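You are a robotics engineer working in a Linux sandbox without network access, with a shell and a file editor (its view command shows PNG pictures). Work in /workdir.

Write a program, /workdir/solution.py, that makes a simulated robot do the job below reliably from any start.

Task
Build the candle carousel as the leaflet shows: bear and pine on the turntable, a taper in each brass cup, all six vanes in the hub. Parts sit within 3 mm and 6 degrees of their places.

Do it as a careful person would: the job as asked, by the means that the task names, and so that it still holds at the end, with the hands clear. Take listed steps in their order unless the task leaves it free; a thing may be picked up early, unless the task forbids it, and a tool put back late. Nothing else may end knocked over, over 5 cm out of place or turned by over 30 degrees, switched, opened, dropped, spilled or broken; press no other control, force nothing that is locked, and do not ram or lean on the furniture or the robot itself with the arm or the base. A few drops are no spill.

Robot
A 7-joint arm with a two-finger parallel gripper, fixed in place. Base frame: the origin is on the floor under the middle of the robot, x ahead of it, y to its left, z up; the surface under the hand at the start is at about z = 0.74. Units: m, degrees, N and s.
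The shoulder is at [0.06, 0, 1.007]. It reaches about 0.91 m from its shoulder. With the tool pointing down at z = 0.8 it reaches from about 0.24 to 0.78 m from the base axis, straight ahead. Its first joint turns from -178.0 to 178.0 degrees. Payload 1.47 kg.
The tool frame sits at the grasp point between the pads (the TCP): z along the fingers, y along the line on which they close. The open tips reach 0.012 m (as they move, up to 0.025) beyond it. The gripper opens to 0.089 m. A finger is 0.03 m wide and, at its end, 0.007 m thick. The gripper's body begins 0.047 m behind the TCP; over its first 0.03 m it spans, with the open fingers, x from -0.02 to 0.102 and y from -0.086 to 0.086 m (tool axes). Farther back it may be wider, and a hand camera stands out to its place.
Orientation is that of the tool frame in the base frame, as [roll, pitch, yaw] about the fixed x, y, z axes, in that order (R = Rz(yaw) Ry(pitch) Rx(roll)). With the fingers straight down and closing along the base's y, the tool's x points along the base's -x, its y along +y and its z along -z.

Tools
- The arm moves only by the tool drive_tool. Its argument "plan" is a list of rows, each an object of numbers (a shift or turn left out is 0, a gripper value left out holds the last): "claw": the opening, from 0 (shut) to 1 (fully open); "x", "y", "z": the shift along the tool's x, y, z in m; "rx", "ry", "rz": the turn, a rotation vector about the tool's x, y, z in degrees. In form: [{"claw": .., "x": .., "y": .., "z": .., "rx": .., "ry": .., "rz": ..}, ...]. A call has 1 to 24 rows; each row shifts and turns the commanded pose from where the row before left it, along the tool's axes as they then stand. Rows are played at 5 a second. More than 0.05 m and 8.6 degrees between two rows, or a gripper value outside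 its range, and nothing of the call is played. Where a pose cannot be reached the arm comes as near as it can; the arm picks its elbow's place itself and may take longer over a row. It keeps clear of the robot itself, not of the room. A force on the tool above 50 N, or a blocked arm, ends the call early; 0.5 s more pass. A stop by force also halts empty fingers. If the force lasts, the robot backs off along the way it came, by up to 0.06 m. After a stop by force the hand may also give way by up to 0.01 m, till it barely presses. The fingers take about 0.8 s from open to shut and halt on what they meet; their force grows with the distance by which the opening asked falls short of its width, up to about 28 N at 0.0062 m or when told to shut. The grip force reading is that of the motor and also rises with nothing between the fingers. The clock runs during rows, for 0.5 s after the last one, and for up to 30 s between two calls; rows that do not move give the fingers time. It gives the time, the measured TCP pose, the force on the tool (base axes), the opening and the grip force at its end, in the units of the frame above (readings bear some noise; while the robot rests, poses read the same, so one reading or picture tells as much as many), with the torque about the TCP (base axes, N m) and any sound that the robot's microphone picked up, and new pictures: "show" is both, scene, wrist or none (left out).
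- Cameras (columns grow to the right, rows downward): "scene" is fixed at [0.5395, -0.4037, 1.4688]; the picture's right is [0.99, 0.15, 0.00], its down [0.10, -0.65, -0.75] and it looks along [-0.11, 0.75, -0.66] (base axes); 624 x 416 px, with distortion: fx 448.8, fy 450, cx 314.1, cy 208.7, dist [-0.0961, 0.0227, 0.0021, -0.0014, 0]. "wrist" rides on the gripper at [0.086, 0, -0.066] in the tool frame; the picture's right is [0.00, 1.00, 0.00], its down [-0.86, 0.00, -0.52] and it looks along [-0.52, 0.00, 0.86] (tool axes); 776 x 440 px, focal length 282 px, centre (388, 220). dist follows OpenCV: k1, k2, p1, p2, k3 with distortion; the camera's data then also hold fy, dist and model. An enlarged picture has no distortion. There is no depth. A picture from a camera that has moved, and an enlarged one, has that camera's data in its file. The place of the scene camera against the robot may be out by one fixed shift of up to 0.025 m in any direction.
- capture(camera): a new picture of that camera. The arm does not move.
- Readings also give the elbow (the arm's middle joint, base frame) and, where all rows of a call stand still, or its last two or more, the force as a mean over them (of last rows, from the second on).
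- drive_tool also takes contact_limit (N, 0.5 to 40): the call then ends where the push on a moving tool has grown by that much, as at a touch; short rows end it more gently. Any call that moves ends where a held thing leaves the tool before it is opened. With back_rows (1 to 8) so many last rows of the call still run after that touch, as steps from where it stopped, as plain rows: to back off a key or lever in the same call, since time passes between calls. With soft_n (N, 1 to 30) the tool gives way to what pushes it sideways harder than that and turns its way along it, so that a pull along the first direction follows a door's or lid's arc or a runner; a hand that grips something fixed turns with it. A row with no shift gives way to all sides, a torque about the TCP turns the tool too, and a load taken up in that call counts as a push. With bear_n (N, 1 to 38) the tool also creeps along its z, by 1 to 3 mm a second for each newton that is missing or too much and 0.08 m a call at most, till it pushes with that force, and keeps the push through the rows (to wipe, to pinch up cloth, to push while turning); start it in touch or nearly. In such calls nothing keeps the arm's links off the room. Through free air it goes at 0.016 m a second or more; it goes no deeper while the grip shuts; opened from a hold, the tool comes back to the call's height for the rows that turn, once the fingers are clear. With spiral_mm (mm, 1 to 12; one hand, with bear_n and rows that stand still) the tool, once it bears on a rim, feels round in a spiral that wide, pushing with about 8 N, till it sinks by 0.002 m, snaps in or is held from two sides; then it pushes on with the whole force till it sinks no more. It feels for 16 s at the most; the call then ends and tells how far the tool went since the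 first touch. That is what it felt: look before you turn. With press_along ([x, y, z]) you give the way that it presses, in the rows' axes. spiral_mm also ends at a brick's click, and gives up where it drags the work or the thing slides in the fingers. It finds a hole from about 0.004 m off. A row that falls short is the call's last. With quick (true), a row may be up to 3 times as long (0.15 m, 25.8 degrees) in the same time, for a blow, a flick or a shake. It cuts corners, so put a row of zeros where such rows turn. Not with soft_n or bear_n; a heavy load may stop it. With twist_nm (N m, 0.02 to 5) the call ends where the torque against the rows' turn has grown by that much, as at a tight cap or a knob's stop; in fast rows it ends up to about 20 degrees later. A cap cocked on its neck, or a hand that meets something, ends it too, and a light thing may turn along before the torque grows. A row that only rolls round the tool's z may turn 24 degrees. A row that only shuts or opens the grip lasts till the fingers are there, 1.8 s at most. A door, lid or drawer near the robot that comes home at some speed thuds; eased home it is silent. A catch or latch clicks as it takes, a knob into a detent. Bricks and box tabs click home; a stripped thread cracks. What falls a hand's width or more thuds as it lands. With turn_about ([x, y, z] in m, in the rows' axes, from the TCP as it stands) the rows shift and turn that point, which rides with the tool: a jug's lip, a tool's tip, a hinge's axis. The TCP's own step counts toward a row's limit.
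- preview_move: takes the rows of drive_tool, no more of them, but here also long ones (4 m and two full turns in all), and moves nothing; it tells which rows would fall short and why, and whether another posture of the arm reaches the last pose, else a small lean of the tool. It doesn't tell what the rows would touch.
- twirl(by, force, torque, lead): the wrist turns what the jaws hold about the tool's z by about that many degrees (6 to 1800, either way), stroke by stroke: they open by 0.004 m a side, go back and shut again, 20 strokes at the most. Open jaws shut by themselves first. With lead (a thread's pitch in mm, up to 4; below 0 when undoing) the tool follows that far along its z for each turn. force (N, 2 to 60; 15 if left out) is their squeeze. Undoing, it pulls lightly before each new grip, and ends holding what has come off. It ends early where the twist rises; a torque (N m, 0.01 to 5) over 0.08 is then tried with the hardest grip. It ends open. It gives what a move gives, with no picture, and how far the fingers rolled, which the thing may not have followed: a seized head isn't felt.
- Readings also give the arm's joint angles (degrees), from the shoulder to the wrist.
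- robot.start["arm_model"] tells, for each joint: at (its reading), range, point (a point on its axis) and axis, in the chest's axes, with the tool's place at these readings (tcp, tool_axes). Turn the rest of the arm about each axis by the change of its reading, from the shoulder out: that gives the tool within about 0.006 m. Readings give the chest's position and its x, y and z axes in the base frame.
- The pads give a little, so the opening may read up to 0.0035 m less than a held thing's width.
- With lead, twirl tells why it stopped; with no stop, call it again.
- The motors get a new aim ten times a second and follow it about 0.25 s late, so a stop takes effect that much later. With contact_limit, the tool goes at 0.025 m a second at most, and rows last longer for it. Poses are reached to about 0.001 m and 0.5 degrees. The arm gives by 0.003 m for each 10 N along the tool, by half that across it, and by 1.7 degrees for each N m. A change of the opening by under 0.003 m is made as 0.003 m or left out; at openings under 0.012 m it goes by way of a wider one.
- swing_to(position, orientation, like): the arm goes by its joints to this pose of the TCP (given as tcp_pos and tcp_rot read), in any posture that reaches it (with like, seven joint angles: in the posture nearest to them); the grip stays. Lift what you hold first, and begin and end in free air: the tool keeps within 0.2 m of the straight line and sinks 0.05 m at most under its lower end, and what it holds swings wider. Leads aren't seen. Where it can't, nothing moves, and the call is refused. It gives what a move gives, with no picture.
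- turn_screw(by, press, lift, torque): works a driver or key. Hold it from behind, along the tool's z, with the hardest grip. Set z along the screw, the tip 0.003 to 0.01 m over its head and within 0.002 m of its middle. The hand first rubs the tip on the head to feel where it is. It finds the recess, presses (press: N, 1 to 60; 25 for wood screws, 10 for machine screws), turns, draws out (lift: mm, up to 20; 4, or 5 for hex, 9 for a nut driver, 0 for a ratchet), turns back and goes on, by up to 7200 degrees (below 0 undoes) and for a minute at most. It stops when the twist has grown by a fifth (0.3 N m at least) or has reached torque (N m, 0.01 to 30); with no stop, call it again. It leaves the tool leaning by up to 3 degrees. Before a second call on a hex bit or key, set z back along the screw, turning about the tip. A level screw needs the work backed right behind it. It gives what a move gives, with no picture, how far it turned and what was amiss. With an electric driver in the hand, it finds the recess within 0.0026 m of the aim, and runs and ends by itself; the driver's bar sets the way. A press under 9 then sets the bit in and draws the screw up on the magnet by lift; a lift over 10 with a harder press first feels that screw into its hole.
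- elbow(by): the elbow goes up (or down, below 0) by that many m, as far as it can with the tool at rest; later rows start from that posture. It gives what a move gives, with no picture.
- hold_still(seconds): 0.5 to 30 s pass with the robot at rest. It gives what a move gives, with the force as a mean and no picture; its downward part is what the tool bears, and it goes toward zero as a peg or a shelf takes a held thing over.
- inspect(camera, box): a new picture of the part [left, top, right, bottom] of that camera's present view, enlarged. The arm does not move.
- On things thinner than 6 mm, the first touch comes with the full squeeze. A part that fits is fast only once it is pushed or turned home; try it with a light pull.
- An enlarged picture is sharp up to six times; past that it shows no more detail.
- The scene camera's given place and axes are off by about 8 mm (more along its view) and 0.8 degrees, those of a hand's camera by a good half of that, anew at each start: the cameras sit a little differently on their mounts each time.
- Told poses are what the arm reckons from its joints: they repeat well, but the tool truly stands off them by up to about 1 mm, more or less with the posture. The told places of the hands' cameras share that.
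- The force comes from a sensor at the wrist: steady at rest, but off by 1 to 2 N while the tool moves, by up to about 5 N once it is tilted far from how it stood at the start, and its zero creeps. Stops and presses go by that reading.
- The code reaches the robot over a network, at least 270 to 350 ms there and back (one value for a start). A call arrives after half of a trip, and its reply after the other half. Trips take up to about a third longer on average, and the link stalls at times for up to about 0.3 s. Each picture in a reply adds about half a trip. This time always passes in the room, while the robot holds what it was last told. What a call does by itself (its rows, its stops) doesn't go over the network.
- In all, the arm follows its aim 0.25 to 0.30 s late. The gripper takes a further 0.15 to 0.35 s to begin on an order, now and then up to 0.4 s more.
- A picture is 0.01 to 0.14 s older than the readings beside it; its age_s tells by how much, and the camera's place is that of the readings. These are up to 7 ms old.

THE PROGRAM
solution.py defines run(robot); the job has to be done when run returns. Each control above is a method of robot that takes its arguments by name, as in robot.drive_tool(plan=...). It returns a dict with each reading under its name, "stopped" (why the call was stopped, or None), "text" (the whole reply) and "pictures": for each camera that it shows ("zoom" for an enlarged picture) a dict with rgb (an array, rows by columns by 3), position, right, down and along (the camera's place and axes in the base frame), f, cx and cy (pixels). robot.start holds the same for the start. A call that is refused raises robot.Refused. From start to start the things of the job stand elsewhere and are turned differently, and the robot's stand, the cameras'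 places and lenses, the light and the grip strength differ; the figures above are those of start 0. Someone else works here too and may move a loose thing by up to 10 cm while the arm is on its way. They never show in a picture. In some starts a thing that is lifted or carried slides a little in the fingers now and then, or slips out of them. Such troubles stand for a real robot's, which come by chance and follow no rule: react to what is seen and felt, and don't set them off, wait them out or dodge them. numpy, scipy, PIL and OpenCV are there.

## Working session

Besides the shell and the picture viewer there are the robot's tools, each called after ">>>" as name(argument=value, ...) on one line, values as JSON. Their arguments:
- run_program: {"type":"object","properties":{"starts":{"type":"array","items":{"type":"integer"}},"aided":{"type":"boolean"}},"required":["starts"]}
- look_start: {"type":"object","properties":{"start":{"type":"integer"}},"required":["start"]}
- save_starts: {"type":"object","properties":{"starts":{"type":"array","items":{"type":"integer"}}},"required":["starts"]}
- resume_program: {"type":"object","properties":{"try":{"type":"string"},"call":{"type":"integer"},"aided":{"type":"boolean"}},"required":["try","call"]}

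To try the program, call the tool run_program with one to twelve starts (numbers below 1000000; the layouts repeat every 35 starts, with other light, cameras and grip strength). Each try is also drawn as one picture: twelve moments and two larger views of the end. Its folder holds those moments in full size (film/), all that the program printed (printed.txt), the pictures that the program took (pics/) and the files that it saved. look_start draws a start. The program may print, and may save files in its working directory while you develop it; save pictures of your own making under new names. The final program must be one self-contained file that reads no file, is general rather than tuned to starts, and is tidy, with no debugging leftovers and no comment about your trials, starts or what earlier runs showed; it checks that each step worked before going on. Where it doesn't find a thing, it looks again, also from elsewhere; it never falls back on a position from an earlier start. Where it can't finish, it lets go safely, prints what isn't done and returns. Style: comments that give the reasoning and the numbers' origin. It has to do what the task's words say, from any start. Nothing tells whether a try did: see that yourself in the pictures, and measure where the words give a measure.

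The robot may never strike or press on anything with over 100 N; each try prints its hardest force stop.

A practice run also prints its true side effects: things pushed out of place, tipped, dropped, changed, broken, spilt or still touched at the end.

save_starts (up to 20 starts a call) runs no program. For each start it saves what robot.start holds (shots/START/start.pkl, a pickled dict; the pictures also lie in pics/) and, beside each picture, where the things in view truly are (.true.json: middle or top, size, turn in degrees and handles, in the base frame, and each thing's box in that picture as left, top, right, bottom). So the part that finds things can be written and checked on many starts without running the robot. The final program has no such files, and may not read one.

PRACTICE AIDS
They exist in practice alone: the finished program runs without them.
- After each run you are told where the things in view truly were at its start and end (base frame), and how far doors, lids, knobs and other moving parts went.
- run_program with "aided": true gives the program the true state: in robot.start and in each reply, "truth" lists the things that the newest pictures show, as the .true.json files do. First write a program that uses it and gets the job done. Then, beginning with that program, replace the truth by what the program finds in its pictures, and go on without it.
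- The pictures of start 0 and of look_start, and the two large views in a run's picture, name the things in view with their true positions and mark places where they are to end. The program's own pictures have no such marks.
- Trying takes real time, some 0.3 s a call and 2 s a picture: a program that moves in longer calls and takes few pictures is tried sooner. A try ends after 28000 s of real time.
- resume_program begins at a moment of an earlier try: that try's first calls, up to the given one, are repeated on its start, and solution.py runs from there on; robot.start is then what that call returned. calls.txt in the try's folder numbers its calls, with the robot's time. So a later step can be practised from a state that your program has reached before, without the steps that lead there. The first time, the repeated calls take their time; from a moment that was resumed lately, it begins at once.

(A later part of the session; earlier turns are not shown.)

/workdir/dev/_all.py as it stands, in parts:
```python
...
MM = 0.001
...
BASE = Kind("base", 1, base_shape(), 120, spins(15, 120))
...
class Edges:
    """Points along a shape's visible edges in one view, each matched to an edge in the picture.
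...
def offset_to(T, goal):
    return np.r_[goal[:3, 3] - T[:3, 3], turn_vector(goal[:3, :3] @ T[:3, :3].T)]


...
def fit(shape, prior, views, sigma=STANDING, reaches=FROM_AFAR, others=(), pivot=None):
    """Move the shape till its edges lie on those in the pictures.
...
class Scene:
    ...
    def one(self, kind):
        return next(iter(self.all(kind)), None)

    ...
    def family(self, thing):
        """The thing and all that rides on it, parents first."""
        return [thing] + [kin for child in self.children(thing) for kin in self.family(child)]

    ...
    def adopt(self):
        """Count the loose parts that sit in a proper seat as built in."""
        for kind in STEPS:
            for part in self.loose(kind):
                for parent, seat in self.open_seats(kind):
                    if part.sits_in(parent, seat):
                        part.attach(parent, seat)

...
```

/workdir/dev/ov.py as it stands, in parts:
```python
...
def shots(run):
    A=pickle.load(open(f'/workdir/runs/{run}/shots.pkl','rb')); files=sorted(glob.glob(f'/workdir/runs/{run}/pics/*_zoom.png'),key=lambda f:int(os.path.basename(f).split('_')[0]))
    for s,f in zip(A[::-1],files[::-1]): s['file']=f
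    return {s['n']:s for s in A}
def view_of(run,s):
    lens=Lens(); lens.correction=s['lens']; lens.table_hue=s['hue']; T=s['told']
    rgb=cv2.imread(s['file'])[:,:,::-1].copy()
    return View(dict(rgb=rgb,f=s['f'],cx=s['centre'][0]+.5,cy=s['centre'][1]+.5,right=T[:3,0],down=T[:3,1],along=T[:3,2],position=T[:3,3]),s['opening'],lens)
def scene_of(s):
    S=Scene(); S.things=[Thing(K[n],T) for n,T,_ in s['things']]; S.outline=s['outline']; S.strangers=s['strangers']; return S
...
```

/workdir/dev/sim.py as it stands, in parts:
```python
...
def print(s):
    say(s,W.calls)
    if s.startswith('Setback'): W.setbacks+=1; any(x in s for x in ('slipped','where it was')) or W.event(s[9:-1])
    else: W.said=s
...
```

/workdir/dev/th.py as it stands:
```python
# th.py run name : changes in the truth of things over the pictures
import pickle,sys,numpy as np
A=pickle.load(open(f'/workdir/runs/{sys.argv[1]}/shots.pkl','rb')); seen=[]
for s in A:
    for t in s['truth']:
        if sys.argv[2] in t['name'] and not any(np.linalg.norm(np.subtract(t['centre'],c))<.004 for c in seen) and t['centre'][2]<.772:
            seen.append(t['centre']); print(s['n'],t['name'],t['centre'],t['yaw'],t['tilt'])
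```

```bash
cd /workdir && cat src/50_vision.py
```

```text
# ---------------------------------------------------------------------------
# Pictures, and fitting a shape's edges to them
# ---------------------------------------------------------------------------

# Each colour's range in log(red / green), log(blue / green) and log(green), counted from the
# table's own green: that takes out the camera's colour cast and most of its exposure.
HUES = {"table": ((-0.13, 0.16), (-0.15, 0.10), (-1.6, 0.8)),
        "wood": ((0.22, 0.75), (-0.52, 0.00), (-1.6, 9)),
        "red": ((0.50, 9), (-0.05, 9), (-9, 9)),
        "amber": ((0.10, 1.10), (-9, -0.45), (-9, 9)),
        "green": ((-9, -0.11), (-9, 0.2), (-9, 0.6)),
        "black": ((0.08, 0.44), (0.00, 0.60), (-9, -0.05)),
        "white": ((0.10, 0.33), (0.07, 0.32), (0.0, 9)),
        "steel": ((-9, 9), (-9, 9), (-9, 9))}
# These show no edge against the black fingers.
DARK = [COLOURS.index("green"), COLOURS.index("black")]
HUE_RANGES = np.array([HUES[name] for name in COLOURS], np.float32)


def hues(rgb):
    logs = np.log(np.maximum(rgb, 0) + np.float32(6))
    return np.stack([logs[..., 0] - logs[..., 1], logs[..., 2] - logs[..., 1], logs[..., 1]], -1)


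class Lens:
    """What is learnt about the hand camera: its true seat, and how it shows the table."""

    def __init__(self):
        self.correction, self.table_hue = np.eye(4), np.zeros(3, np.float32)

    def learn_hue(self, views):
        samples = np.vstack([hues(view.blurred(1.0)[::4, ::4]).reshape(-1, 3) for view in views])
        self.table_hue = np.median(samples[(samples[:, :2] < -0.05).all(1)], axis=0)

    def likeness(self, rgb, colour):
        """From 0 to 1: how well the pixels match the colour (an index, or one for each row)."""
        hue, ranges = hues(rgb) - self.table_hue, HUE_RANGES[colour]
        inside = np.minimum(hue - ranges[..., 0], ranges[..., 1] - hue) / (0.08, 0.08, 0.3)
        return np.clip(inside.min(-1) + 0.5, 0, 1).astype(np.float32)


@functools.lru_cache(64)
def hand_shape(opening_mm):
    """The part of the hand that its camera can see, a little enlarged away from the grip."""
    boxes = hand_boxes(opening_mm * MM)[:6] + MM * np.array([(-0.7, 0, 0), (0.7, 0.7, 0.7)])
    boxes[:, 0, 2] = np.maximum(boxes[:, 0, 2], -70 * MM)
    boxes[3:5, 0, 1] = min(opening_mm / 2, 8) * MM  # it sees through between the links
    shape = Shape("black")
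    for corners in box_corners(boxes):
        shape.add_solid(corners / MM)
    return shape.done(0)


def hidden(points, eye, bodies):
    behind = np.zeros(len(points), bool)
    for shape, T in bodies:
        behind |= shape.hides(apply(inv(T), points), apply(inv(T), eye))
    return behind


class View:
    """One picture of the hand camera. own holds the (shape, pose) of the hand and its load."""

    def __init__(self, picture, opening, lens):
        self.rgb, self.f, self.lens = picture["rgb"], picture["f"], lens
        self.centre = np.array([picture["cx"], picture["cy"]]) - 0.5
        self.size = np.array(self.rgb.shape[1::-1])
        axes = np.transpose([picture["right"], picture["down"], picture["along"]])
        self.told = pose(Rotation.from_matrix(axes).as_matrix(), picture["position"])
        self.tool = self.told @ inv(MOUNT)
        self.own = [(hand_shape(round(opening / MM * 2) / 2), self.tool)]
        self.cache = {}

    @property
    def camera(self):
        return self.told @ self.lens.correction

    def project(self, points):
        """Pixels and depths of points in the base frame."""
        X = apply(inv(self.camera), points)
        return X[..., :2] / np.maximum(X[..., 2:], 1e-3) * self.f + self.centre, X[..., 2]

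    def shows(self, points, border=3):
        pixels, depth = self.project(points)
        return (depth > 0.02) & ((pixels > border) & (pixels < self.size - 1 - border)).all(-1)

    def blurred(self, sigma):
        """Blurred by the nearest power of two; kept as bytes to spare memory."""
        sigma = 2.0 ** round(np.log2(sigma))
        if sigma not in self.cache:
            self.cache[sigma] = cv2.GaussianBlur(self.rgb, (0, 0), 0.8 * sigma)
        return self.cache[sigma].astype(np.float32)

    def colour_map(self, colour):
        if colour not in self.cache:
            likeness = self.lens.likeness(self.blurred(1.0), COLOURS.index(colour))
            self.cache[colour] = (255 * likeness).astype(np.uint8)
        return self.cache[colour]

    def cover(self, bodies, but=()):
        """A mask of the pixels that these (shape, pose) pairs take up, but for solids of some colours."""
        mask = np.zeros(self.size[::-1], np.uint8)
        for shape, T in bodies:
            for hull, colour in zip(shape.hulls, shape.hull_colours):
                pixels, depth = self.project(apply(T, hull))
                if depth.min() > 0.005 and COLOURS[colour] not in but:
                    cv2.fillConvexPoly(mask, cv2.convexHull(pixels.round().astype(np.int32)), 1)
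        return cv2.dilate(mask, np.ones((3, 3), np.uint8))

    def explained(self, bodies, dark_too):
        """The pixels that the bodies account for: not those where something pale lies on a red one
        nor, if asked, those where something dark lies on a red or wooden one."""
        pale = np.maximum(self.colour_map("wood"), self.colour_map("amber")) > 127
        mask = np.where(pale, self.cover(bodies, but=["red"]), self.cover(bodies))
        if dark_too:
            dark = np.maximum(self.colour_map("black"), self.colour_map("green")) > 127
            mask = np.where(dark, self.cover(bodies, but=["red", "wood"]), mask)
        return mask

    def beside_fingers(self, points):
        """Which points show within 5 mm of the fingers, which are 110 mm from the camera."""
        if not len(points):
            return np.zeros(0, bool)
        if "fingers" not in self.cache:
            away = cv2.distanceTransform(1 - self.cover(self.own[:1]), cv2.DIST_L2, 3)
            self.cache["fingers"] = away < self.f * 5 / 110
        return self.cache["fingers"][tuple(self.project(points)[0][:, ::-1].round().astype(int).T)]

    def lines(self, bodies):
        """Sharp edges other than those of the hand and of these (shape, pose) pairs: for each
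        of their pixels, that pixel and one a step along the edge (homogeneous)."""
        logs = np.log(self.blurred(1.0) + 20)
        dx, dy = (cv2.Sobel(logs, -1, *order) for order in ((1, 0), (0, 1)))
        # An edge starts at a step of a fifth in brightness, and goes on down to a tenth.
        marks = cv2.Canny((1000 * dx).astype(np.int16), (1000 * dy).astype(np.int16), 300, 600,
                          L2gradient=True)
        marks[cv2.dilate(self.cover(self.own), np.ones((5, 5))) > 0] = 0
        for shape, T in bodies:
            pixels, depth = self.project(apply(T, shape.edges[:, :6].reshape(-1, 2, 3)))
            cv2.polylines(marks, pixels[depth.min(1) > 0.02].round().astype(np.int32), False, 0, 3)
        rows, columns = np.nonzero(marks)
        normal = np.angle(((dx + 1j * dy)[rows, columns] ** 2).sum(1)) / 2
        pixels = np.c_[columns, rows, np.ones(len(rows))]
        return np.stack([pixels, pixels + np.c_[-np.sin(normal), np.cos(normal), 0 * rows]], 1)

    def hidden(self, points, bodies):
        """Which points lie behind the hand or behind these (shape, pose) pairs."""
        return hidden(points, self.camera[:3, 3], [*self.own, *bodies])


class Edges:
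    """Points along a shape's visible edges in one view, each matched to an edge in the picture.

    offset is how far (m, at the point's depth) the picture's edge lies along the normal.
    """

    def __init__(self, shape, T, view, reach, others=(), most=260):
        self.view = view
        self.sample(shape, T, others, most)
        self.count = len(self.points)
        if self.count:
            self.match(reach)

    def sample(self, shape, T, others, most):
        view, E = self.view, shape.edges
        eye = apply(inv(T), view.camera[:3, 3])
        sight = unit(eye - E[:, :3])
        facing = np.c_[(sight * E[:, 6:9]).sum(1), (sight * E[:, 9:12]).sum(1)]
        (a, depth), (b, far_depth) = (view.project(apply(T, E[:, k:k + 3])) for k in (0, 3))
        outline = (facing[:, 0] > 0) != (facing[:, 1] > 0)
        # A crease counts only where both its faces are some pixels wide.
        crease = (E[:, 14] == 0) & ((facing * E[:, 12:14]).min(1) * view.f > 3.5 * depth)
        framed = ((np.maximum(a, b) > 0) & (np.minimum(a, b) < view.size)).all(1)
        length = np.linalg.norm(b - a, axis=1) * ((outline | crease) & framed)
        ends = np.cumsum(length * (np.minimum(depth, far_depth) > 0.02))
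        spacing = max(3.0, ends[-1] / most)
        along = np.arange(spacing / 2, ends[-1], spacing)
        e = np.searchsorted(ends, along)
        own = E[e, 3:6] + (E[e, :3] - E[e, 3:6]) * ((ends[e] - along) / length[e])[:, None]
        points = apply(T, own)
        keep = view.shows(points) & ~shape.hides(own, eye)
        keep[keep] = ~view.hidden(points[keep], others)
        dark = keep & np.isin(E[e, 15], DARK)
        keep[dark] = ~view.beside_fingers(points[dark])
        e, self.points = e[keep], points[keep]
        self.pixels, self.depth = view.project(self.points)
        self.outline, self.colour = outline[e], E[e, 15].astype(int)
        normal = unit(b - a)[e][:, ::-1] * (1, -1)
        outward = view.project(apply(T, own[keep] + MM * (E[e, 6:9] + E[e, 9:12])))[0] - self.pixels
        self.normal = np.where((normal * outward).sum(1, keepdims=True) < 0, -normal, normal)
        self.share = keep.sum() / max(len(keep), 1)

    def match(self, reach):
        view, rows = self.view, np.arange(self.count)
        scale = self.depth / view.f
        reach = max(reach / np.median(scale), 2.0)
        step = max(0.5, reach / 10)
        ruler, image = np.arange(-16, 17) * step, view.blurred(max(step, 1.0))
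        profile = 0
        for aside in (-1.5, 0, 1.5):
            start = self.pixels + self.normal[:, ::-1] * (1, -1) * aside * max(step, 1.0)
            grid = (start[:, None] + self.normal[:, None] * ruler[:, None]).astype(np.float32)
            profile = profile + cv2.remap(image, grid[..., 0], grid[..., 1], cv2.INTER_CUBIC,
                                          borderMode=cv2.BORDER_REPLICATE) / 3
        slope = np.linalg.norm(profile[:, 4:-2] - profile[:, 2:-4], axis=2)
        before, middle, after = slope[:, :-2], slope[:, 1:-1], slope[:, 2:]
        contrast = middle / min(step, 1.0) / (profile[:, 4:-4].mean(2) + 30)
        strength = contrast ** 2 / (contrast ** 2 + 0.07 ** 2)
        # An outline is best where the part's colour ends; a crease has that colour on both sides.
        own = view.lens.likeness(profile, self.colour[:, None])
        inner, outer = (own[:, :-8] + own[:, 1:-7]) / 2, (own[:, 8:] + own[:, 7:-1]) / 2
        fitting = inner * np.where(self.outline[:, None], 1 - 0.6 * outer, 0.4 + 0.6 * outer)
        merit = ((middle > before) & (middle >= after)) * strength * (0.15 + fitting)
        merit *= np.exp(-0.5 * (ruler[4:-4] / (0.7 * reach)) ** 2)
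        best = merit.argmax(1)
        a, b, c = before[rows, best], middle[rows, best], after[rows, best]
        peak = np.clip(0.5 * (a - c) / np.minimum(a - 2 * b + c, -1e-6), -0.5, 0.5)
        self.offset = (ruler[4:-4][best] + peak * step) * scale
        self.quality = (merit.max(1) > 0) * strength[rows, best] * (0.3 + 0.7 * inner[rows, best])
        self.importance = np.where(self.outline, 1.0, 0.4)
        # What a view can be off by: the model's sizes, the camera's seat, a part of a pixel.
        self.noise = 0.15 * MM + 0.0015 * np.median(self.depth) + 0.3 * np.median(scale)

    def gradient(self):
        """How the offset's aim changes as a point moves (base frame)."""
        slant = (self.normal * (self.pixels - self.view.centre)).sum(1) / self.view.f
        return np.c_[self.normal, -slant] @ self.view.camera[:3, :3].T

    def weight(self):
        """The errors within a view go together, so it counts as a dozen measurements at most."""
        return self.quality * self.importance * 12 / max(self.count, 40) / self.noise ** 2

    def support(self):
        """How much of the edges is borne out by the picture, and how much there is in all."""
        close = np.exp(-0.5 * (self.offset / (0.7 * self.noise)) ** 2)
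        part = self.importance * self.share / self.count
        return np.array([(part * close * self.quality).sum(), part.sum()])


def robust_step(J, offset, weight, noise, reach, stiffness, pull):
    """Least squares with a prior; offsets far from the bulk count less in each round."""
    step = np.zeros(J.shape[1])
    for width in (1.0, 0.7, 0.5, 0.35, 0.25):
        misfit = (offset - J @ step) / np.maximum(width * reach, 0.6 * noise)
        w = weight / (1 + misfit ** 2) ** 2
        step = np.linalg.solve(J.T @ (J * w[:, None]) + stiffness,
                               J.T @ (w * offset) + stiffness @ pull)
    return step


def stiffness_of(sigma, pivot=np.eye(4)):
    """The prior's weights from its spreads, three in mm and three in degrees. These hold at
    and along the pivot, a frame that is given from the thing's origin."""
    spread = np.r_[np.array(sigma[:3]) * MM, np.radians(sigma[3:])]
    carry = np.eye(6)
    carry[:3, 3:] = np.cross(np.eye(3), pivot[:3, 3]).T
    carry = np.kron(np.eye(2), pivot[:3, :3].T) @ carry
    return carry.T @ np.diag(spread ** -2.0) @ carry


def offset_to(T, goal):
    return np.r_[goal[:3, 3] - T[:3, 3], turn_vector(goal[:3, :3] @ T[:3, :3].T)]


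# Spreads of a pose's prior: shifts in mm, turns in degrees.
STANDING = (15, 15, 0.6, 0.15, 0.15, 25)
ON_END = (15, 15, 5, 3, 3, 25)
FREE = (15, 15, 12, 30, 30, 30)
IN_SEAT = (2, 2, 2, 3, 3, 4)
UNMOVED = (0.5, 0.5, 0.5, 0.3, 0.3, 0.3)
# How far (mm) edges are looked for in each round of a fit.
FROM_AFAR, NEARBY = (9, 6, 4, 2.5, 1.5, 1), (3, 2, 1.2, 0.8)

Fit = collections.namedtuple("Fit", "pose support seen")


def fit(shape, prior, views, sigma=STANDING, reaches=FROM_AFAR, others=(), pivot=None):
    """Move the shape till its edges lie on those in the pictures.

    support is the share of its edges that the pictures bear out; seen counts the views,
    each by the share of the edges that it shows.
    """
    T = prior
    stiffness = stiffness_of(sigma, np.eye(4) if pivot is None else shift(*-T[:3, 3]) @ pivot)
    for reach in (*reaches, None):
        found = [Edges(shape, T, view, (reach or 1) * MM, others) for view in views]
        found = [edges for edges in found if edges.count >= 6]
        if not found:
            return Fit(T, 0.0, 0.0)
        if reach is None:
            borne_out, total = sum(edges.support() for edges in found)
            return Fit(T, borne_out / total, sum(edges.share for edges in found))
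        G = np.vstack([edges.gradient() for edges in found])
        arm = np.vstack([edges.points for edges in found]) - T[:3, 3]
        T = nudge(T, robust_step(
            np.c_[G, np.cross(arm, G)], np.concatenate([edges.offset for edges in found]),
            np.concatenate([edges.weight() for edges in found]),
            np.concatenate([np.full(edges.count, edges.noise) for edges in found]),
            reach * MM, stiffness, offset_to(T, prior)))


def calibrate(lens, shape, T, views, others=(), reaches=(12, 12, *FROM_AFAR)):
    """Fit the camera's seat together with a standing thing of known size; gives its pose.

    The seat is given as off by about 5 mm and half a degree. Views with the hand turned
    differently tell it from the thing's place.
    """
    stiffness = stiffness_of(STANDING)
    stiffness = np.block([[stiffness, 0 * stiffness],
                          [0 * stiffness, stiffness_of((6, 6, 6, 0.8, 0.8, 0.8))]])
    prior = T
    for reach in (*reaches, 1):
        found = [Edges(shape, T, view, reach * MM, others, 500) for view in views]
        found = [edges for edges in found if edges.count >= 6]
        if not found:
            break
        rows = []
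        for edges in found:
            G, camera = edges.gradient(), edges.view.camera
            seen = G @ camera[:3, :3]
            rows.append(np.c_[G, np.cross(edges.points - T[:3, 3], G), -seen,
                              -np.cross(apply(inv(camera), edges.points), seen)])
        step = robust_step(
            np.vstack(rows), np.concatenate([edges.offset for edges in found]),
            np.concatenate([4 * edges.weight() for edges in found]),
            np.concatenate([np.full(edges.count, edges.noise) for edges in found]), reach * MM,
            stiffness, np.r_[offset_to(T, prior), -offset_to(np.eye(4), lens.correction)])
        T, lens.correction = nudge(T, step[:6]), lens.correction @ nudge(np.eye(4), step[6:])
    return T


# ---------------------------------------------------------------------------
# Searching the table for a kind of thing
# ---------------------------------------------------------------------------

CELL, STOREY = 3 * MM, 6 * MM
RANGE = 1.03  # from the robot's axis; the arm could not take a part that lay farther out


def beyond(outline, points):
    """How far points lie outside the table's edges; below 0 within."""
    return (points[..., :2] @ outline[:, :2].T + outline[:, 2]).max(-1)


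def some(rows, count):
    return rows[np.linspace(0, len(rows) - 1, min(len(rows), count)).astype(int)]


Template = collections.namedtuple("Template", "within colours outside rim normals")


@functools.lru_cache(None)
def template(kind, rest):
    """Points on and in the thing with their colours, points just outside its outline from
    above, and points of that outline with the doubled angles of their normals."""
    shape, T = kind.shape, kind.attitudes[rest]
    cloud = apply(T, shape.cloud)
    cell = max(CELL, shape.radius / 28)
    index = np.round(cloud[:, :2] / cell).astype(int)
    low = index.min(0) - 4
    top = np.full(index.max(0) - low + 5, -1)
    order = np.argsort(cloud[:, 2])
    top[tuple((index[order] - low).T)] = order
    filled = top >= 0
    inner = ndimage.binary_erosion(ndimage.binary_closing(filled))
    on, deep = some(top[inner & filled], 50), some(np.arange(len(cloud)), 30)
    away, nearest = ndimage.distance_transform_edt(~filled, return_indices=True)
    ring = (away > 1) & (away <= 2)
    outside = np.c_[(np.argwhere(ring) + low) * cell, cloud[top[tuple(nearest[:, ring])], 2]]
    dx, dy = np.gradient(ndimage.gaussian_filter(filled * 1.0, 1.2))
    return Template(np.r_[cloud[on], apply(T, shape.core[deep])], shape.cloud_colours[np.r_[on, deep]],
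                    some(outside, 45), some(cloud[top[filled & ~inner]], 70),
                    some(2 * np.arctan2(dy, dx)[filled & ~inner], 70))


class TopView:
    """Several pictures laid onto level planes (storeys) over a square of the table.

    A point of a thing has that thing's colour in every picture, and a point of its outline
    lies on an edge, so a pose is scored by looking its template up at the points' own heights.
    """

    def __init__(self, views, centre, half):
        self.views, self.low = views, np.array(centre[:2]) - half
        self.count = int(2 * half / CELL)
        self.clear = [1 - view.cover(view.own) for view in views]
        self.lasting = {}
        self.explain([])

    def explain(self, bodies, dark_too=False):
        """Name the (shape, pose) pairs that are known, so that they are not found again."""
        self.bodies, self.passing = bodies, {}
        self.covered = [view.explained(bodies, dark_too) for view in self.views]

    def to_pixels(self, view, storey):
        """The homography from (column, row) of a storey's cells to the view's pixels."""
        M = inv(view.camera) @ shift(*self.low, TABLE + storey * STOREY)
        H = np.array([[view.f, 0, view.centre[0]], [0, view.f, view.centre[1]], [0, 0, 1]])
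        return H @ np.c_[M[:3, 1] * CELL, M[:3, 0] * CELL, M[:3, 3]]

    def layer(self, name, storey):
        """The number of pictures that show a cell ("clear"), or the share of them in which it has
        a colour, is "known", or has a colour and is not known ("new" and the colour)."""
        store = self.passing if name == "known" or name.startswith("new ") else self.lasting
        if (name, storey) not in store:
            total, steps = 0, np.arange(self.count, dtype=np.float32)
            for view, clear, covered in zip(self.views, self.clear, self.covered):
                image = (1 if name == "clear" else covered if name == "known"
                         else view.colour_map(name.split()[-1]) / np.float32(255))
                image = (image * clear * (1 - covered * ("new" in name))).astype(np.float32)
                H = self.to_pixels(view, storey)
                ahead = H[2, 0] * steps + H[2, 1] * steps[:, None] + H[2, 2] > 0.02
                total += ahead * cv2.warpPerspective(image, H, ahead.shape,
                                                     flags=cv2.INTER_LINEAR | cv2.WARP_INVERSE_MAP)
            store[name, storey] = total if name == "clear" else total / self.witnesses(storey)
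        return store[name, storey]

    def witnesses(self, storey):
        return np.maximum(self.layer("clear", storey), 1)

    def new_share(self, colour, storey):
        """Like the colour's layer, but pictures with a known thing in the way have no say."""
        return self.layer("new " + colour, storey) / np.maximum(1 - self.layer("known", storey), 0.3)

    def edge_layer(self, storey):
        """Edges that no known thing explains: complex numbers with their normals' doubled angles."""
        if "lines" not in self.passing:
            self.passing["lines"] = [view.lines(self.bodies) for view in self.views]
        if ("edges", storey) not in self.passing:
            total = 0
            for view, lines in zip(self.views, self.passing["lines"]):
                flat = lines @ np.linalg.inv(self.to_pixels(view, storey)).T
                flat = flat[..., 1::-1] / flat[..., 2:]
                flat = flat[((flat > 0) & (flat < self.count - 1)).all((1, 2))]
                along = (flat[:, 1] - flat[:, 0]) @ (1, 1j)
                grid = np.zeros((self.count, self.count), np.complex64)
                np.add.at(grid, tuple(flat[:, 0].round().astype(int).T), -along ** 2 / np.abs(along))
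                # Spread over a cell to each side, a lone line comes to a strength of about 1.
                grid = 2.5 * ndimage.gaussian_filter(grid, 0.9, truncate=2)
                total += grid / np.maximum(np.abs(grid), 1)
            self.passing["edges", storey] = total / self.witnesses(storey)
        return self.passing["edges", storey]

    def table_outline(self):
        """The four edges of the largest green patch's rectangle, as outward line equations."""
        green = ndimage.binary_opening(self.layer("table", 0) > 0.5, np.ones((3, 3)))
        labels, _ = ndimage.label(ndimage.binary_closing(green, np.ones((5, 5))))
        largest = np.argmax(np.bincount(labels.ravel())[1:]) + 1
        places = np.argwhere(labels == largest) * CELL + self.low
        return ConvexHull(cv2.boxPoints(cv2.minAreaRect(places.astype(np.float32)))).equations

    def strangers(self, outline, height):
        """Columns of points, of that height, where something unknown stands on the table."""
        odd = np.ones((self.count, self.count), bool)
        for storey in (0, 2):
            odd &= self.layer("table", storey) + self.layer("known", storey) < 0.25
            odd &= self.layer("clear", storey) > 2
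        places = np.argwhere(ndimage.binary_opening(odd, np.ones((6, 6)))[::2, ::2])
        places = places * 2 * CELL + self.low
        places = places[beyond(outline, places) < -0.015]
        return np.vstack([level(places, TABLE + z) for z in np.arange(0, height + MM, 0.01)])

    def search(self, kind, outline, rests=(0,), heights=(0,), most=6, by_edges=False):
        """The likeliest poses, best first, with their scores (1 at the most)."""
        finds = []
        for rest, height in itertools.product(rests, heights):
            finds += self.scan(kind, rest, height, outline, most, by_edges)
        kept = []
        for score, T in sorted(finds, key=lambda find: -find[0]):
            # One patch of a like colour must not crowd out all other places.
            rivals = [other for _, other in kept if alike(kind, T, other, kind.shape.radius, 360)]
            if len(rivals) < 5 and not any(alike(kind, T, other, 0.3 * kind.shape.radius, 25)
                                           for other in rivals):
                kept.append((score, T))
            if len(kept) == most:
                break
        return kept

    def probes(self, form, height, by_edges):
        """(point, layer, weight) for a template; a complex weight turns with the thing."""
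        def storey(point):
            index = round((point[2] + height) / STOREY)
            return index if index <= 8 else index // 3 * 3 + 1

        # One picture that shows another colour clears a cell, hence the powers.
        @functools.lru_cache(None)
        def body(colour, index):
            if by_edges:
                return 0.4 * self.layer(colour, index) ** 2
            return self.new_share(colour, index) ** 2 + 0.3 * self.layer("known", index) ** 4

        main = COLOURS[np.bincount(form.colours).argmax()]
        beside = functools.lru_cache(None)(lambda index: self.new_share(main, index) ** 4)
        probes = [(point, body(COLOURS[colour], storey(point)), 1 / len(form.within))
                  for point, colour in zip(form.within, form.colours)]
        if by_edges:
            return probes + [(point, self.edge_layer(storey(point)), np.exp(-1j * normal) / len(form.rim))
                             for point, normal in zip(form.rim, form.normals)]
        return probes + [(point, beside(storey(point)), -0.8 / len(form.outside))
                         for point in form.outside]

    def scan(self, kind, rest, height, outline, most, by_edges):
        form = template(kind, rest)
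        points, layers, weights = zip(*self.probes(form, height, by_edges))
        points = np.array(points)
        # The thing's middle can only be near cells that suit some of the points around it.
        middle = np.median(form.within, axis=0)
        central = np.argsort(np.linalg.norm(form.within - middle, axis=1))[:8]
        suits = np.mean([layers[k] for k in central], axis=0)
        # The base's middle may be hidden by the turntable.
        suits = ndimage.maximum_filter(suits, 65 if kind is BASE else 7)
        cells = np.argwhere(suits > (0.2 if by_edges else 0.35))
        stride = 1 + int(kind.shape.radius / 0.11)
        cells = cells[(cells % stride == 0).all(1)]
        places = cells * CELL + self.low
        in_range = (np.linalg.norm(places, axis=1) < RANGE) | (kind not in STEPS)
        cells = cells[in_range & (beyond(outline, places) < 0.02)]
        if not len(cells):
            return []
        flat, finds = cells @ (self.count, 1), []
        for yaw in np.arange(0, 360 if rest else kind.period or 1, 6 if kind.shape.radius > 0.05 else 12):
            hops = np.round(apply(rot("z", yaw), points - middle)[:, :2] / CELL).astype(int)
            spin = np.exp(-2j * np.radians(yaw))
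            score = sum((layer.take(flat + hop, mode="clip")
                         * (weight * spin if isinstance(weight, complex) else weight)).real
                        for layer, weight, hop in zip(layers, weights, hops @ (self.count, 1)))
            for _ in range(min(most, 8)):
                cell = cells[score.argmax()]
                finds.append((float(score.max()), shift(*(cell * CELL + self.low), TABLE + height)
                              @ rot("z", yaw) @ shift(*-middle[:2]) @ kind.attitudes[rest]))
                score[np.abs(cells - cell).max(1) * CELL < 0.4 * kind.shape.radius] = -9
        return [find for find in finds if find[0] > (0.1 if kind is BASE else 0.25)]


def alike(kind, A, B, distance, angle):
    """Whether two poses agree that closely, allowing for the kind's symmetry."""
    if np.linalg.norm(apply(A, kind.shape.centre) - apply(B, kind.shape.centre)) > distance:
        return False
    change = inv(A) @ B
    spin = wrap(heading(change), kind.period) if kind.period else 0
    return lean(change) < angle and abs(spin) < angle
```

```bash
cd /workdir && grep -n "refit base" runs/027_start291/log.txt | cut -c1-130 | head -70; for r in runs/027_*; do echo $r $(grep "refit base" $r/log.txt | sed 's/.* s\(0\.[0-9]*\) .*/\1/' | sort | head -6 | tr '\n' ' '); done
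```

```text
70:    refit base s0.03 seen0.8/1 moved [ 0.1 -0.2  0. ] 0.0deg  TRUTH d[-78.5 -51.8   0.1] yaw -2 tilt 0/0 0.3s
96:    refit base s0.36 seen3.9/10 moved [-0.1 -0.1 -0.1] 1.7deg  TRUTH d[-0.2 -0.7  0.3] yaw -0 tilt 0/0 1.5s
104:    refit base s0.52 seen2.6/3 moved [-1.6  0.1 -0.2] 2.0deg  TRUTH d[-1.8 -0.5  0.2] yaw 0 tilt 0/0 0.8s
238:    refit base s0.62 seen0.7/1 moved [ 0.7  0.9 -0. ] 0.1deg  TRUTH d[-1.1  0.4  0.2] yaw 0 tilt 0/0 0.3s
241:    refit base s0.66 seen0.7/1 moved [-0.1  0.  -0.1] 0.1deg  TRUTH d[-1.2  0.4  0.1] yaw 0 tilt 0/0 0.0s
245:    refit base s0.66 seen1.5/2 moved [ 0.1  0.  -0.1] 0.0deg  TRUTH d[-1.2  0.5 -0. ] yaw 0 tilt 0/0 0.0s
255:    refit base s0.55 seen0.8/1 moved [ 0.3 -0.3 -0.1] 0.0deg  TRUTH d[-0.9  0.2 -0.1] yaw 0 tilt 0/0 0.3s
295:    refit base s0.66 seen0.7/1 moved [-2.3 -1.4 -0. ] 0.1deg  TRUTH d[-3.2 -1.2 -0.1] yaw 0 tilt 0/0 0.0s
545:    refit base s0.56 seen0.5/1 moved [ 2.   0.9 -0.1] 0.2deg  TRUTH d[-1.2 -0.3 -0.2] yaw 0 tilt 0/0 0.4s
623:    refit base s0.56 seen0.7/1 moved [-0.6 -1.6 -0. ] 0.4deg  TRUTH d[-1.8 -1.8 -0.2] yaw -0 tilt 0/0 0.4s
627:    refit base s0.58 seen0.7/1 moved [ 0.   0.1 -0. ] 0.2deg  TRUTH d[-1.8 -1.7 -0.2] yaw 0 tilt 0/0 0.4s
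631:    refit base s0.56 seen1.4/2 moved [ 0.1  0.1 -0.1] 0.0deg  TRUTH d[-1.7 -1.6 -0.3] yaw 0 tilt 0/0 0.7s
635:    refit base s0.56 seen2.0/3 moved [ 0.   0.1 -0.1] 0.1deg  TRUTH d[-1.6 -1.4 -0.4] yaw 0 tilt 0/0 1.1s
639:    refit base s0.55 seen2.6/4 moved [-0.   0.1 -0.1] 0.0deg  TRUTH d[-1.7 -1.4 -0.5] yaw 0 tilt 0/0 1.5s
650:    refit base s0.55 seen0.9/1 moved [-0.2  0.2 -0. ] 0.0deg  TRUTH d[-1.9 -1.2 -0.6] yaw 0 tilt 0/0 0.3s
693:    refit base s0.66 seen0.7/1 moved [ 0.6  1.  -0. ] 0.0deg  TRUTH d[-1.3 -0.2 -0.6] yaw 0 tilt 0/0 0.0s
697:    refit base s0.66 seen0.8/1 moved [-0.1  0.  -0. ] 0.1deg  TRUTH d[-1.4 -0.2 -0.6] yaw 0 tilt 0/0 0.0s
701:    refit base s0.69 seen1.4/2 moved [-0.   0.1 -0.1] 0.1deg  TRUTH d[-1.4 -0.1 -0.7] yaw 0 tilt 0/0 0.1s
705:    refit base s0.71 seen2.1/3 moved [-0.1 -0.1 -0.1] 0.0deg  TRUTH d[-1.5 -0.2 -0.8] yaw 0 tilt 0/0 0.1s
709:    refit base s0.69 seen2.6/4 moved [-0.1 -0.1 -0.1] 0.1deg  TRUTH d[-1.5 -0.3 -0.9] yaw 0 tilt 0/0 0.1s
721:    refit base s0.74 seen0.6/1 moved [ 0.  -0.2  0. ] 0.1deg  TRUTH d[-1.5 -0.5 -0.9] yaw 0 tilt 0/0 0.0s
756:    refit base s0.57 seen0.7/1 moved [-1.2 -0.5 -0. ] 0.7deg  TRUTH d[-2.7 -1.  -0.9] yaw 1 tilt 0/0 0.4s
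760:    refit base s0.58 seen0.7/1 moved [ 0.1 -0.1 -0. ] 0.0deg  TRUTH d[-2.6 -1.  -1. ] yaw 1 tilt 0/0 0.4s
764:    refit base s0.58 seen1.4/2 moved [-0.1  0.2 -0.1] 0.1deg  TRUTH d[-2.7 -0.8 -1.1] yaw 1 tilt 0/0 0.7s
768:    refit base s0.59 seen2.0/3 moved [-0.1 -0.  -0.2] 0.1deg  TRUTH d[-2.8 -0.8 -1.2] yaw 1 tilt 0/0 1.0s
772:    refit base s0.62 seen2.6/4 moved [ 0.   0.  -0.2] 0.6deg  TRUTH d[-2.8 -0.8 -1.4] yaw -0 tilt 0/0 1.3s
784:    refit base s0.78 seen0.5/1 moved [0.3 0.2 0. ] 0.4deg  TRUTH d[-2.5 -0.6 -1.4] yaw -0 tilt 0/0 0.0s
986:    refit base s0.71 seen0.6/1 moved [ 0.4 -0.3  0. ] 0.6deg  TRUTH d[-2.1 -0.9 -1.4] yaw 0 tilt 0/0 0.0s
1061:    refit base s0.62 seen0.7/1 moved [ 0.7 -0.4 -0.1] 0.0deg  TRUTH d[-1.4 -1.3 -1.5] yaw 0 tilt 0/0 0.3s
1121:    refit base s0.64 seen0.5/1 moved [-1.1  1.8 -0. ] 0.1deg  TRUTH d[-2.5  0.4 -1.5] yaw 0 tilt 0/0 0.3s
1158:    refit base s0.32 seen2.8/4 moved [ 0.6 -0.8 -0. ] 1.3deg  TRUTH d[-1.9 -0.3 -1.5] yaw -1 tilt 0/0 1.0s
1221:    refit base s0.65 seen0.4/1 moved [ 2.  -0.8 -0. ] 0.1deg  TRUTH d[-0.5 -0.4 -1.5] yaw 0 tilt 0/0 0.0s
1314:    refit base s0.64 seen0.5/1 moved [-0.6 -0.6 -0. ] 0.2deg  TRUTH d[-1.1 -1.  -1.6] yaw 0 tilt 0/0 0.3s
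1352:    refit base s0.27 seen2.9/4 moved [1.5 0.6 0. ] 1.4deg  TRUTH d[ 0.4 -0.3 -1.6] yaw 1 tilt 0/0 0.9s
1415:    refit base s0.63 seen0.5/1 moved [-0.3  1.4 -0. ] 0.2deg  TRUTH d[-1.4  0.5 -1.6] yaw 0 tilt 0/0 0.3s
runs/027_start267 0.51 0.54 0.54 0.55 0.56 0.57
runs/027_start273 0.53 0.55 0.55 0.56 0.57 0.58
runs/027_start274 0.59 0.60 0.60 0.61 0.62 0.63
runs/027_start280 0.48 0.51 0.55 0.56 0.56 0.57
runs/027_start284 0.48 0.53 0.54 0.57 0.58 0.59
runs/027_start285 0.03 0.27 0.51 0.52 0.53 0.53
runs/027_start289 0.48 0.49 0.52 0.54 0.54 0.58
runs/027_start290 0.44 0.49 0.52 0.56 0.56 0.56
runs/027_start291 0.03 0.27 0.32 0.36 0.52 0.55
runs/027_start293 0.49 0.49 0.51 0.56 0.56 0.57
runs/027_start294 0.49 0.55 0.57 0.59 0.59 0.59
runs/027_start297 0.34 0.43 0.49 0.54 0.57 0.58
```

```bash
cd /workdir && sed -n 1,110p runs/027_start291/log.txt | grep -v "^      #" | cut -c1-170; dev/py - <<'EOF'
from ov import *
run='027_start291'; A=shots(run)
ns=[n for n in A if 846<=n<=862]
V=[view_of(run,A[n]) for n in ns]; S=scene_of(A[ns[0]]); S.adopt()
base=S.one(BASE); riders=[t.body for t in S.family(base)[1:]]
f=fit(BASE.shape,base.pose,V,others=riders); print(f.support, (f.pose-base.pose)[:3,3]*1000)
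for n,v in zip(ns,V):
    e=Edges(BASE.shape,f.pose,v,2*MM,riders)
    if e.count>6:
        g=fit(BASE.shape,base.pose,[v],others=riders)
        print(n,e.count,'share %.2f q %.2f |off| %.2f noise %.2f'%(e.share,e.quality.mean(),np.median(np.abs(e.offset))*1000,e.noise*1000),'own fit %.2f'%g.support,np.round((g.pose-base.pose)[:3,3]*1000,1).tolist())
print(offset_to(np.eye(4),V[0].lens.correction)*[1000,1000,1000,57.3,57.3,57.3])
EOF
```

```text
SURVEY t 4.8
    search leaflet effort0 +1 2s ['[635.1, 550.0, 740.0] [0.0, 0.0, -36.0]']
  calibrated [1.1, 1.9, -5.3] [-0.0, -0.3, 0.1] TRUTH d[-0.9 -0.8  0.2] yaw 0 tilt 0/0
    search leaflet effort0 +1 2s ['[635.1, 541.0, 740.0] [0.0, 0.0, -36.0]']
    search turntable effort0 +1 7s ['[27.9, 529.7, 740.1] [-0.0, 0.0, -31.5]']
    search hub effort0 +1 1s ['[568.7, 50.1, 740.0] [-0.0, 0.0, 9.6]']
    search taper effort0 +3 2s ['[708.8, -60.0, 745.7] [0.5, 0.1, 0.5]', '[669.2, -163.7, 744.7] [-0.0, -0.0, -0.2]', '[688.9, -112.2, 744.1] [-0.1, 0.3, 1.8]']
    search vane holder effort0 +1 4s ['[221.5, 367.2, 740.0] [-0.0, 0.0, 125.1]']
    search vane holder effort0 +0 3s []
    search candle block effort0 +1 1s ['[688.9, -112.0, 739.8] [-0.0, 0.0, 68.9]']
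    search bear effort0 +1 1s ['[166.8, 586.5, 739.9] [-0.0, -0.0, 172.0]']
    search pine effort0 +1 1s ['[186.4, 510.3, 740.0] [0.0, -0.0, 128.8]']
    search vane effort0 +6 3s ['[346.8, 640.3, 754.0] [-31.2, 8.8, 124.9]', '[415.1, 476.5, 752.7] [-30.0, 8.4, -172.9]', '[699.6, 145.9, 752.8] [-33.7, 8.4, -69.7]', '[6
    search vane holder effort2 +1 3s ['[497.2, 101.4, 739.9] [-0.0, 0.0, -45.1]']
  calibrated near [0.1, 1.3, -3.2] [-0.1, -0.0, -0.1]
  surveyed 40s missing [] strangers 0
STEP turntable t 101.2 call 41
    plan turntable cost 0.0 1.0s grasp [-0.0, 0.0, 161.4] [180.0, 0.0, 60.0] w10.0 seat [392.5, 253.4, 767.6] [0.0, 0.0, 127.3]
  study turntable [27.9, 529.7, 740.1] [-0.0, 0.0, -31.5]
    refit base s0.03 seen0.8/1 moved [ 0.1 -0.2  0. ] 0.0deg  TRUTH d[-78.5 -51.8   0.1] yaw -2 tilt 0/0 0.3s
PRINT Setback: a base is no longer where it was. t 114.8 call 50
SURVEY t 120.4
    refit base s0.36 seen3.9/10 moved [-0.1 -0.1 -0.1] 1.7deg  TRUTH d[-0.2 -0.7  0.3] yaw -0 tilt 0/0 1.5s
  AUDIT
    refit base s0.52 seen2.6/3 moved [-1.6  0.1 -0.2] 2.0deg  TRUTH d[-1.8 -0.5  0.2] yaw 0 tilt 0/0 0.8s
    refit turntable s0.42 seen2.2/10 moved [ 1.1 -1.5 -0.1] 0.5deg  TRUTH d[ 0.9 -1.8  0.5] yaw -2 tilt 0/0 1.2s
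    refit hub s0.37 seen4.0/10 moved [ 0.  -1.1 -0. ] 0.7deg  TRUTH d[-1.3 -1.  -0. ] yaw -0 tilt 0/0 0.3s
    refit taper s0.43 seen3.7/10 moved [0.3 1.5 0.2] 1.9deg  TRUTH d[-0.9  2.4  0.5] yaw -0 tilt 1/0 0.1s
    refit taper s0.33 seen3.5/10 moved [-0.2  0.8  0.2] 1.0deg  TRUTH d[-1.7  0.7 -0.6] yaw -0 tilt 1/0 0.1s
    refit taper s0.39 seen3.4/10 moved [ 0.4 -0.   0.6] 0.4deg  TRUTH d[-0.2 -1.3 -0.9] yaw -0 tilt 1/0 0.1s
    refit vane holder s0.47 seen2.2/10 moved [ 1.3 -1.2 -0.2] 0.9deg  TRUTH d[ 0.8 -1.  -0.1] yaw 1 tilt 0/0 0.5s
0.3291626973504675 [-0.3 -1.6 -0. ]
846 182 share 0.70 q 0.86 |off| 1.45 noise 1.30 own fit 0.48 [2.8, -1.3, 0.0]
848 128 share 0.49 q 0.84 |off| 0.63 noise 1.25 own fit 0.47 [-0.3, -2.0, -0.0]
850 180 share 0.69 q 0.88 |off| 1.66 noise 1.32 own fit 0.44 [-2.1, -2.1, -0.0]
852 129 share 0.50 q 0.81 |off| 2.17 noise 1.52 own fit 0.36 [-6.0, -1.7, -0.0]
856 55 share 0.21 q 0.84 |off| 1.35 noise 1.25 own fit 0.53 [-3.0, 1.7, 0.0]
858 42 share 0.16 q 0.87 |off| 0.62 noise 1.24 own fit 0.59 [1.0, -3.4, -0.0]
860 52 share 0.20 q 0.90 |off| 1.47 noise 1.24 own fit 0.59 [3.1, -1.2, 0.0]
[ 0.1  1.3 -3.2 -0.1 -0.  -0.1]
```

```bash
cd /workdir && dev/py th.py 027_start291 base; sed -n 1,72p runs/027_start291/log.txt | grep -n "#[23][0-9] \|#4[0-9] \|calib" | cut -c1-120; for r in runs/027_*; do echo $r; grep "calibrated" $r/log.txt | cut -c1-100; grep "refit base" $r/log.txt | tail -1 | cut -c1-120; done
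```

```text
21:      #20 swing t28.7 n0 [0.402, 0.5981, 1.0862] [-179.9, -34.9, 59.9] w0.0204 F[-1.0, 0.7, 0.3] q[59, 17, 2, 90, -1,
22:      #21 inspect [0, 0, 776, 440]
23:      #22 swing t31.8 n0 [0.0012, 0.6848, 1.0864] [-179.9, -34.9, 94.8] w0.0204 F[-1.3, 0.2, 0.4] q[93, 16, 2, 91, -1
24:      #23 inspect [0, 0, 776, 440]
26:      #24 swing t43.1 n0 [0.2416, 0.4975, 1.0496] [-175.9, -21.1, 50.6] w0.0204 F[-0.8, 0.2, 0.1] q[69, -6, 2, 117, -
27:      #25 swing t44.7 n0 [0.3201, 0.2442, 0.979] [-179.7, -10.2, 7.0] w0.0204 F[-0.5, 0.4, -0.2] q[46, -29, 1, 144, -
28:      #26 inspect [162, 0, 618, 259]
29:      #27 swing t47.5 n0 [0.4082, 0.1672, 0.9403] [179.8, 10.0, -83.1] w0.0204 F[-0.5, 0.0, -0.1] q[22, -16, -1, 139,
30:      #28 inspect [186, 64, 590, 293]
31:      #29 swing t51.4 n0 [0.3451, 0.2301, 0.943] [-179.9, 3.4, 7.6] w0.0204 F[-0.4, 0.1, -0.1] q[36, -16, 1, 137, 2, 
32:      #30 swing t53.8 n0 [0.2811, 0.2703, 0.9519] [179.9, 10.0, 97.2] w0.0204 F[0.0, 0.3, -0.2] q[51, -17, 4, 136, -6
33:      #31 inspect [255, 0, 776, 295]
34:      #32 swing t57.4 n0 [0.3109, 0.243, 0.9401] [-179.8, 10.1, -173.1] w0.0204 F[-0.1, 0.5, -0.1] q[48, -28, 0, 150,
35:      #33 inspect [186, 63, 591, 293]
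36:  calibrated [1.1, 1.9, -5.3] [-0.0, -0.3, 0.1] TRUTH d[-0.9 -0.8  0.2] yaw 0 tilt 0/0
48:      #34 swing t90.6 n0 [0.4636, 0.2255, 0.8718] [-180.0, -10.0, 157.2] w0.0204 F[-0.5, 0.2, -0.3] q[24, 10, 2, 120,
49:      #35 swing t91.8 n0 [0.464, 0.2255, 0.8292] [-180.0, -10.0, 157.2] w0.0204 F[-0.5, 0.1, -0.4] q[24, 14, 2, 122, 
50:      #36 inspect [77, 0, 696, 351]
51:      #37 swing t93.9 n0 [0.4637, 0.2257, 0.8722] [-180.0, -10.0, 157.2] w0.0204 F[-0.3, 0.1, -0.4] q[24, 10, 2, 120,
52:      #38 swing t98.0 n0 [0.4107, 0.2918, 0.8872] [-179.8, 10.1, 67.2] w0.0204 F[0.0, 0.1, -0.4] q[40, 10, 2, 118, -5
53:      #39 inspect [116, 2, 662, 311]
54:      #40 swing t101.2 n0 [0.3613, 0.1758, 0.8953] [-179.9, 10.1, -22.8] w0.0204 F[-0.4, 0.2, -0.2] q[26, -13, 0, 142
55:      #41 inspect [0, 0, 558, 316]
56:  calibrated near [0.1, 1.3, -3.2] [-0.1, -0.0, -0.1]
61:      #42 swing t104.4 n0 [0.3617, 0.1763, 0.9438] [-179.9, 10.0, -22.6] w0.0204 F[-0.3, 0.3, -0.2] q[25, -17, 0, 137
62:      #43 swing t107.5 n0 [0.0331, 0.4538, 0.9432] [179.8, -10.0, 93.4] w0.0204 F[-0.2, 0.2, -0.3] q[91, -8, 3, 133, 
63:      #44 swing t109.5 n0 [0.0326, 0.4537, 0.9253] [179.8, -10.0, 93.3] w0.0204 F[-0.4, 0.3, -0.1] q[90, -7, 3, 134, 
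64:      #45 inspect [0, 0, 776, 440]
65:      #46 inspect [232, 12, 545, 189]
66:      #47 swing t111.8 n0 [0.0336, 0.4538, 0.9436] [179.8, -10.1, 93.4] w0.0204 F[-0.6, 0.3, -0.2] q[90, -8, 3, 133, 
67:      #48 swing t113.6 n0 [0.0924, 0.4866, 0.9439] [179.9, 10.0, 63.5] w0.0204 F[-0.1, 0.0, -0.4] q[85, 12, 0, 105, 4
68:      #49 swing t114.8 n0 [0.0921, 0.4865, 0.9164] [179.9, 10.0, 63.6] w0.0204 F[0.0, 0.1, -0.3] q[84, 13, 0, 107, 4,
runs/027_start267
  calibrated [1.3, 2.2, 9.6] [0.0, 0.1, -0.4] TRUTH d[ 0.  -0.   0.9] yaw -1 tilt 0/0
  calibrated near [0.8, 2.3, 9.5] [0.1, 0.2, -0.4]
    refit base s0.60 seen2.0/3 moved [ 0.1 -0.1  0. ] 0.3deg  TRUTH d[ 0.5 -0.   1. ] yaw 0 tilt 0/0 1.0s
runs/027_start273
  calibrated [2.4, 1.1, 4.5] [-0.0, 0.1, -0.1] TRUTH d[-0.2 -0.1  0.8] yaw -0 tilt 0/0
  calibrated near [2.0, 1.1, 4.7] [-0.0, 0.2, -0.2]
    refit base s0.59 seen1.9/3 moved [-0.2 -0.4  0. ] 0.0deg  TRUTH d[-0.1 -0.4  0.6] yaw -0 tilt 0/0 1.1s
runs/027_start274
  calibrated [-0.7, 0.6, 5.0] [-0.0, -0.4, 0.1] TRUTH d[0.6 0.2 0.1] yaw -0 tilt 0/0
  calibrated near [-1.2, 0.5, 4.8] [-0.1, -0.3, 0.0]
    refit base s0.61 seen1.8/3 moved [ 0.1 -0.2  0. ] 0.0deg  TRUTH d[ 0.6 -0.4  0.1] yaw -0 tilt 0/0 1.1s
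runs/027_start280
  calibrated [-1.4, 1.0, 1.8] [0.0, 0.2, -0.4] TRUTH d[1.1 1.3 0.9] yaw 0 tilt 0/0
  calibrated near [-0.9, 1.4, 1.6] [0.1, 0.1, -0.3]
    refit base s0.66 seen1.5/3 moved [ 0.1  0.3 -0. ] 0.3deg  TRUTH d[1.8 1.3 0.7] yaw -0 tilt 0/0 0.1s
runs/027_start284
  calibrated [-3.2, -7.0, -6.3] [-0.3, -0.6, -0.0] TRUTH d[ 0.7 -0.3  0.8] yaw -0 tilt 0/0
  calibrated near [-3.0, -7.4, -6.0] [-0.3, -0.6, -0.0]
    refit base s0.59 seen1.9/3 moved [-0.3  0.3 -0. ] 0.2deg  TRUTH d[ 0.5 -0.1  0.3] yaw -0 tilt 0/0 0.9s
runs/027_start285
  calibrated [-3.5, -0.4, 0.5] [0.3, -0.1, 0.4] TRUTH d[ 0.5 -1.7 -0.1] yaw 0 tilt 0/0
  calibrated near [-3.1, -1.2, 0.2] [0.1, -0.1, -0.0]
    refit base s0.59 seen1.9/3 moved [-0.1  0.3 -0.1] 0.1deg  TRUTH d[ 1.5 -1.7  0.2] yaw -0 tilt 0/0 1.0s
runs/027_start289
  calibrated [3.0, 0.4, 2.3] [0.2, -0.0, 0.1] TRUTH d[0.8 0.2 0.3] yaw -0 tilt 0/0
  calibrated near [3.1, 0.4, 2.3] [0.1, -0.0, 0.1]
    refit base s0.62 seen1.9/3 moved [-0.2  0.2  0.1] 0.3deg  TRUTH d[0.5 0.2 0.2] yaw -0 tilt 0/0 0.9s
runs/027_start290
  calibrated [0.1, 4.9, -1.7] [-0.2, -0.3, -0.1] TRUTH d[ 0.6 -0.1  0.1] yaw 0 tilt 0/0
  calibrated near [-0.1, 4.4, -2.1] [-0.3, -0.2, -0.1]
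    refit base s0.63 seen1.9/3 moved [-0.1 -0.   0.1] 0.0deg  TRUTH d[ 0.5 -0.3  0.6] yaw 0 tilt 0/0 0.9s
runs/027_start291
  calibrated [1.1, 1.9, -5.3] [-0.0, -0.3, 0.1] TRUTH d[-0.9 -0.8  0.2] yaw 0 tilt 0/0
  calibrated near [0.1, 1.3, -3.2] [-0.1, -0.0, -0.1]
    refit base s0.63 seen0.5/1 moved [-0.3  1.4 -0. ] 0.2deg  TRUTH d[-1.4  0.5 -1.6] yaw 0 tilt 0/0 0.3s
runs/027_start293
  calibrated [-0.1, 4.4, 3.7] [-0.3, 0.4, 0.3] TRUTH d[ 0.8 -0.3  0.6] yaw 0 tilt 0/0
  calibrated near [-0.1, 4.5, 3.7] [-0.3, 0.4, 0.3]
    refit base s0.60 seen1.8/3 moved [-0.4  0.2  0. ] 0.1deg  TRUTH d[ 1.  -0.1  0.3] yaw 0 tilt 0/0 1.0s
runs/027_start294
  calibrated [0.3, -1.3, -5.4] [0.0, 0.1, -0.1] TRUTH d[ 0.1 -0.3  0.5] yaw -0 tilt 0/0
  calibrated near [0.3, -1.5, -5.5] [-0.0, 0.1, -0.2]
    refit base s0.60 seen1.9/3 moved [-0.  -0.3  0. ] 0.2deg  TRUTH d[ 1.  -0.4  0.3] yaw -0 tilt 0/0 0.9s
runs/027_start297
  calibrated [5.6, -1.0, -6.3] [-0.1, -0.3, 0.0] TRUTH d[-0.3  1.6  0.6] yaw 0 tilt 0/0
  calibrated near [5.8, -0.7, -6.2] [-0.1, -0.4, 0.1]
    refit base s0.69 seen1.3/3 moved [ 0.1  0.3 -0. ] 0.1deg  TRUTH d[-0.4  1.7  0.3] yaw -0 tilt 0/0 0.1s
```

```bash
cd /workdir && cat dev/th.py; dev/py th.py 027_start291 "carousel" | head -20; dev/py ov.py 027_start291 2 33 36 39 41 45 50
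```

```text
# th.py run name : changes in the truth of things over the pictures
import pickle,sys,numpy as np
A=pickle.load(open(f'/workdir/runs/{sys.argv[1]}/shots.pkl','rb')); seen=[]
for s in A:
    for t in s['truth']:
        if sys.argv[2] in t['name'] and not any(np.linalg.norm(np.subtract(t['centre'],c))<.004 for c in seen) and t['centre'][2]<.772:
            seen.append(t['centre']); print(s['n'],t['name'],t['centre'],t['yaw'],t['tilt'])
5 carousel vane [0.317, 0.682, 0.747] 125.0 33
5 carousel vane [0.365, 0.469, 0.747] -172.0 33
5 carousel vane [0.252, 0.437, 0.763] 125.0 5
5 carousel vane [0.426, 0.017, 0.746] 0.0 28
5 carousel vane [0.72, 0.099, 0.747] -70.0 33
5 carousel vane [0.639, 0.212, 0.747] -79.0 33
683 carousel vane [0.099, 0.48, 0.747] -3.0 33
792 carousel vane [0.103, 0.476, 0.747] 32.0 33
```

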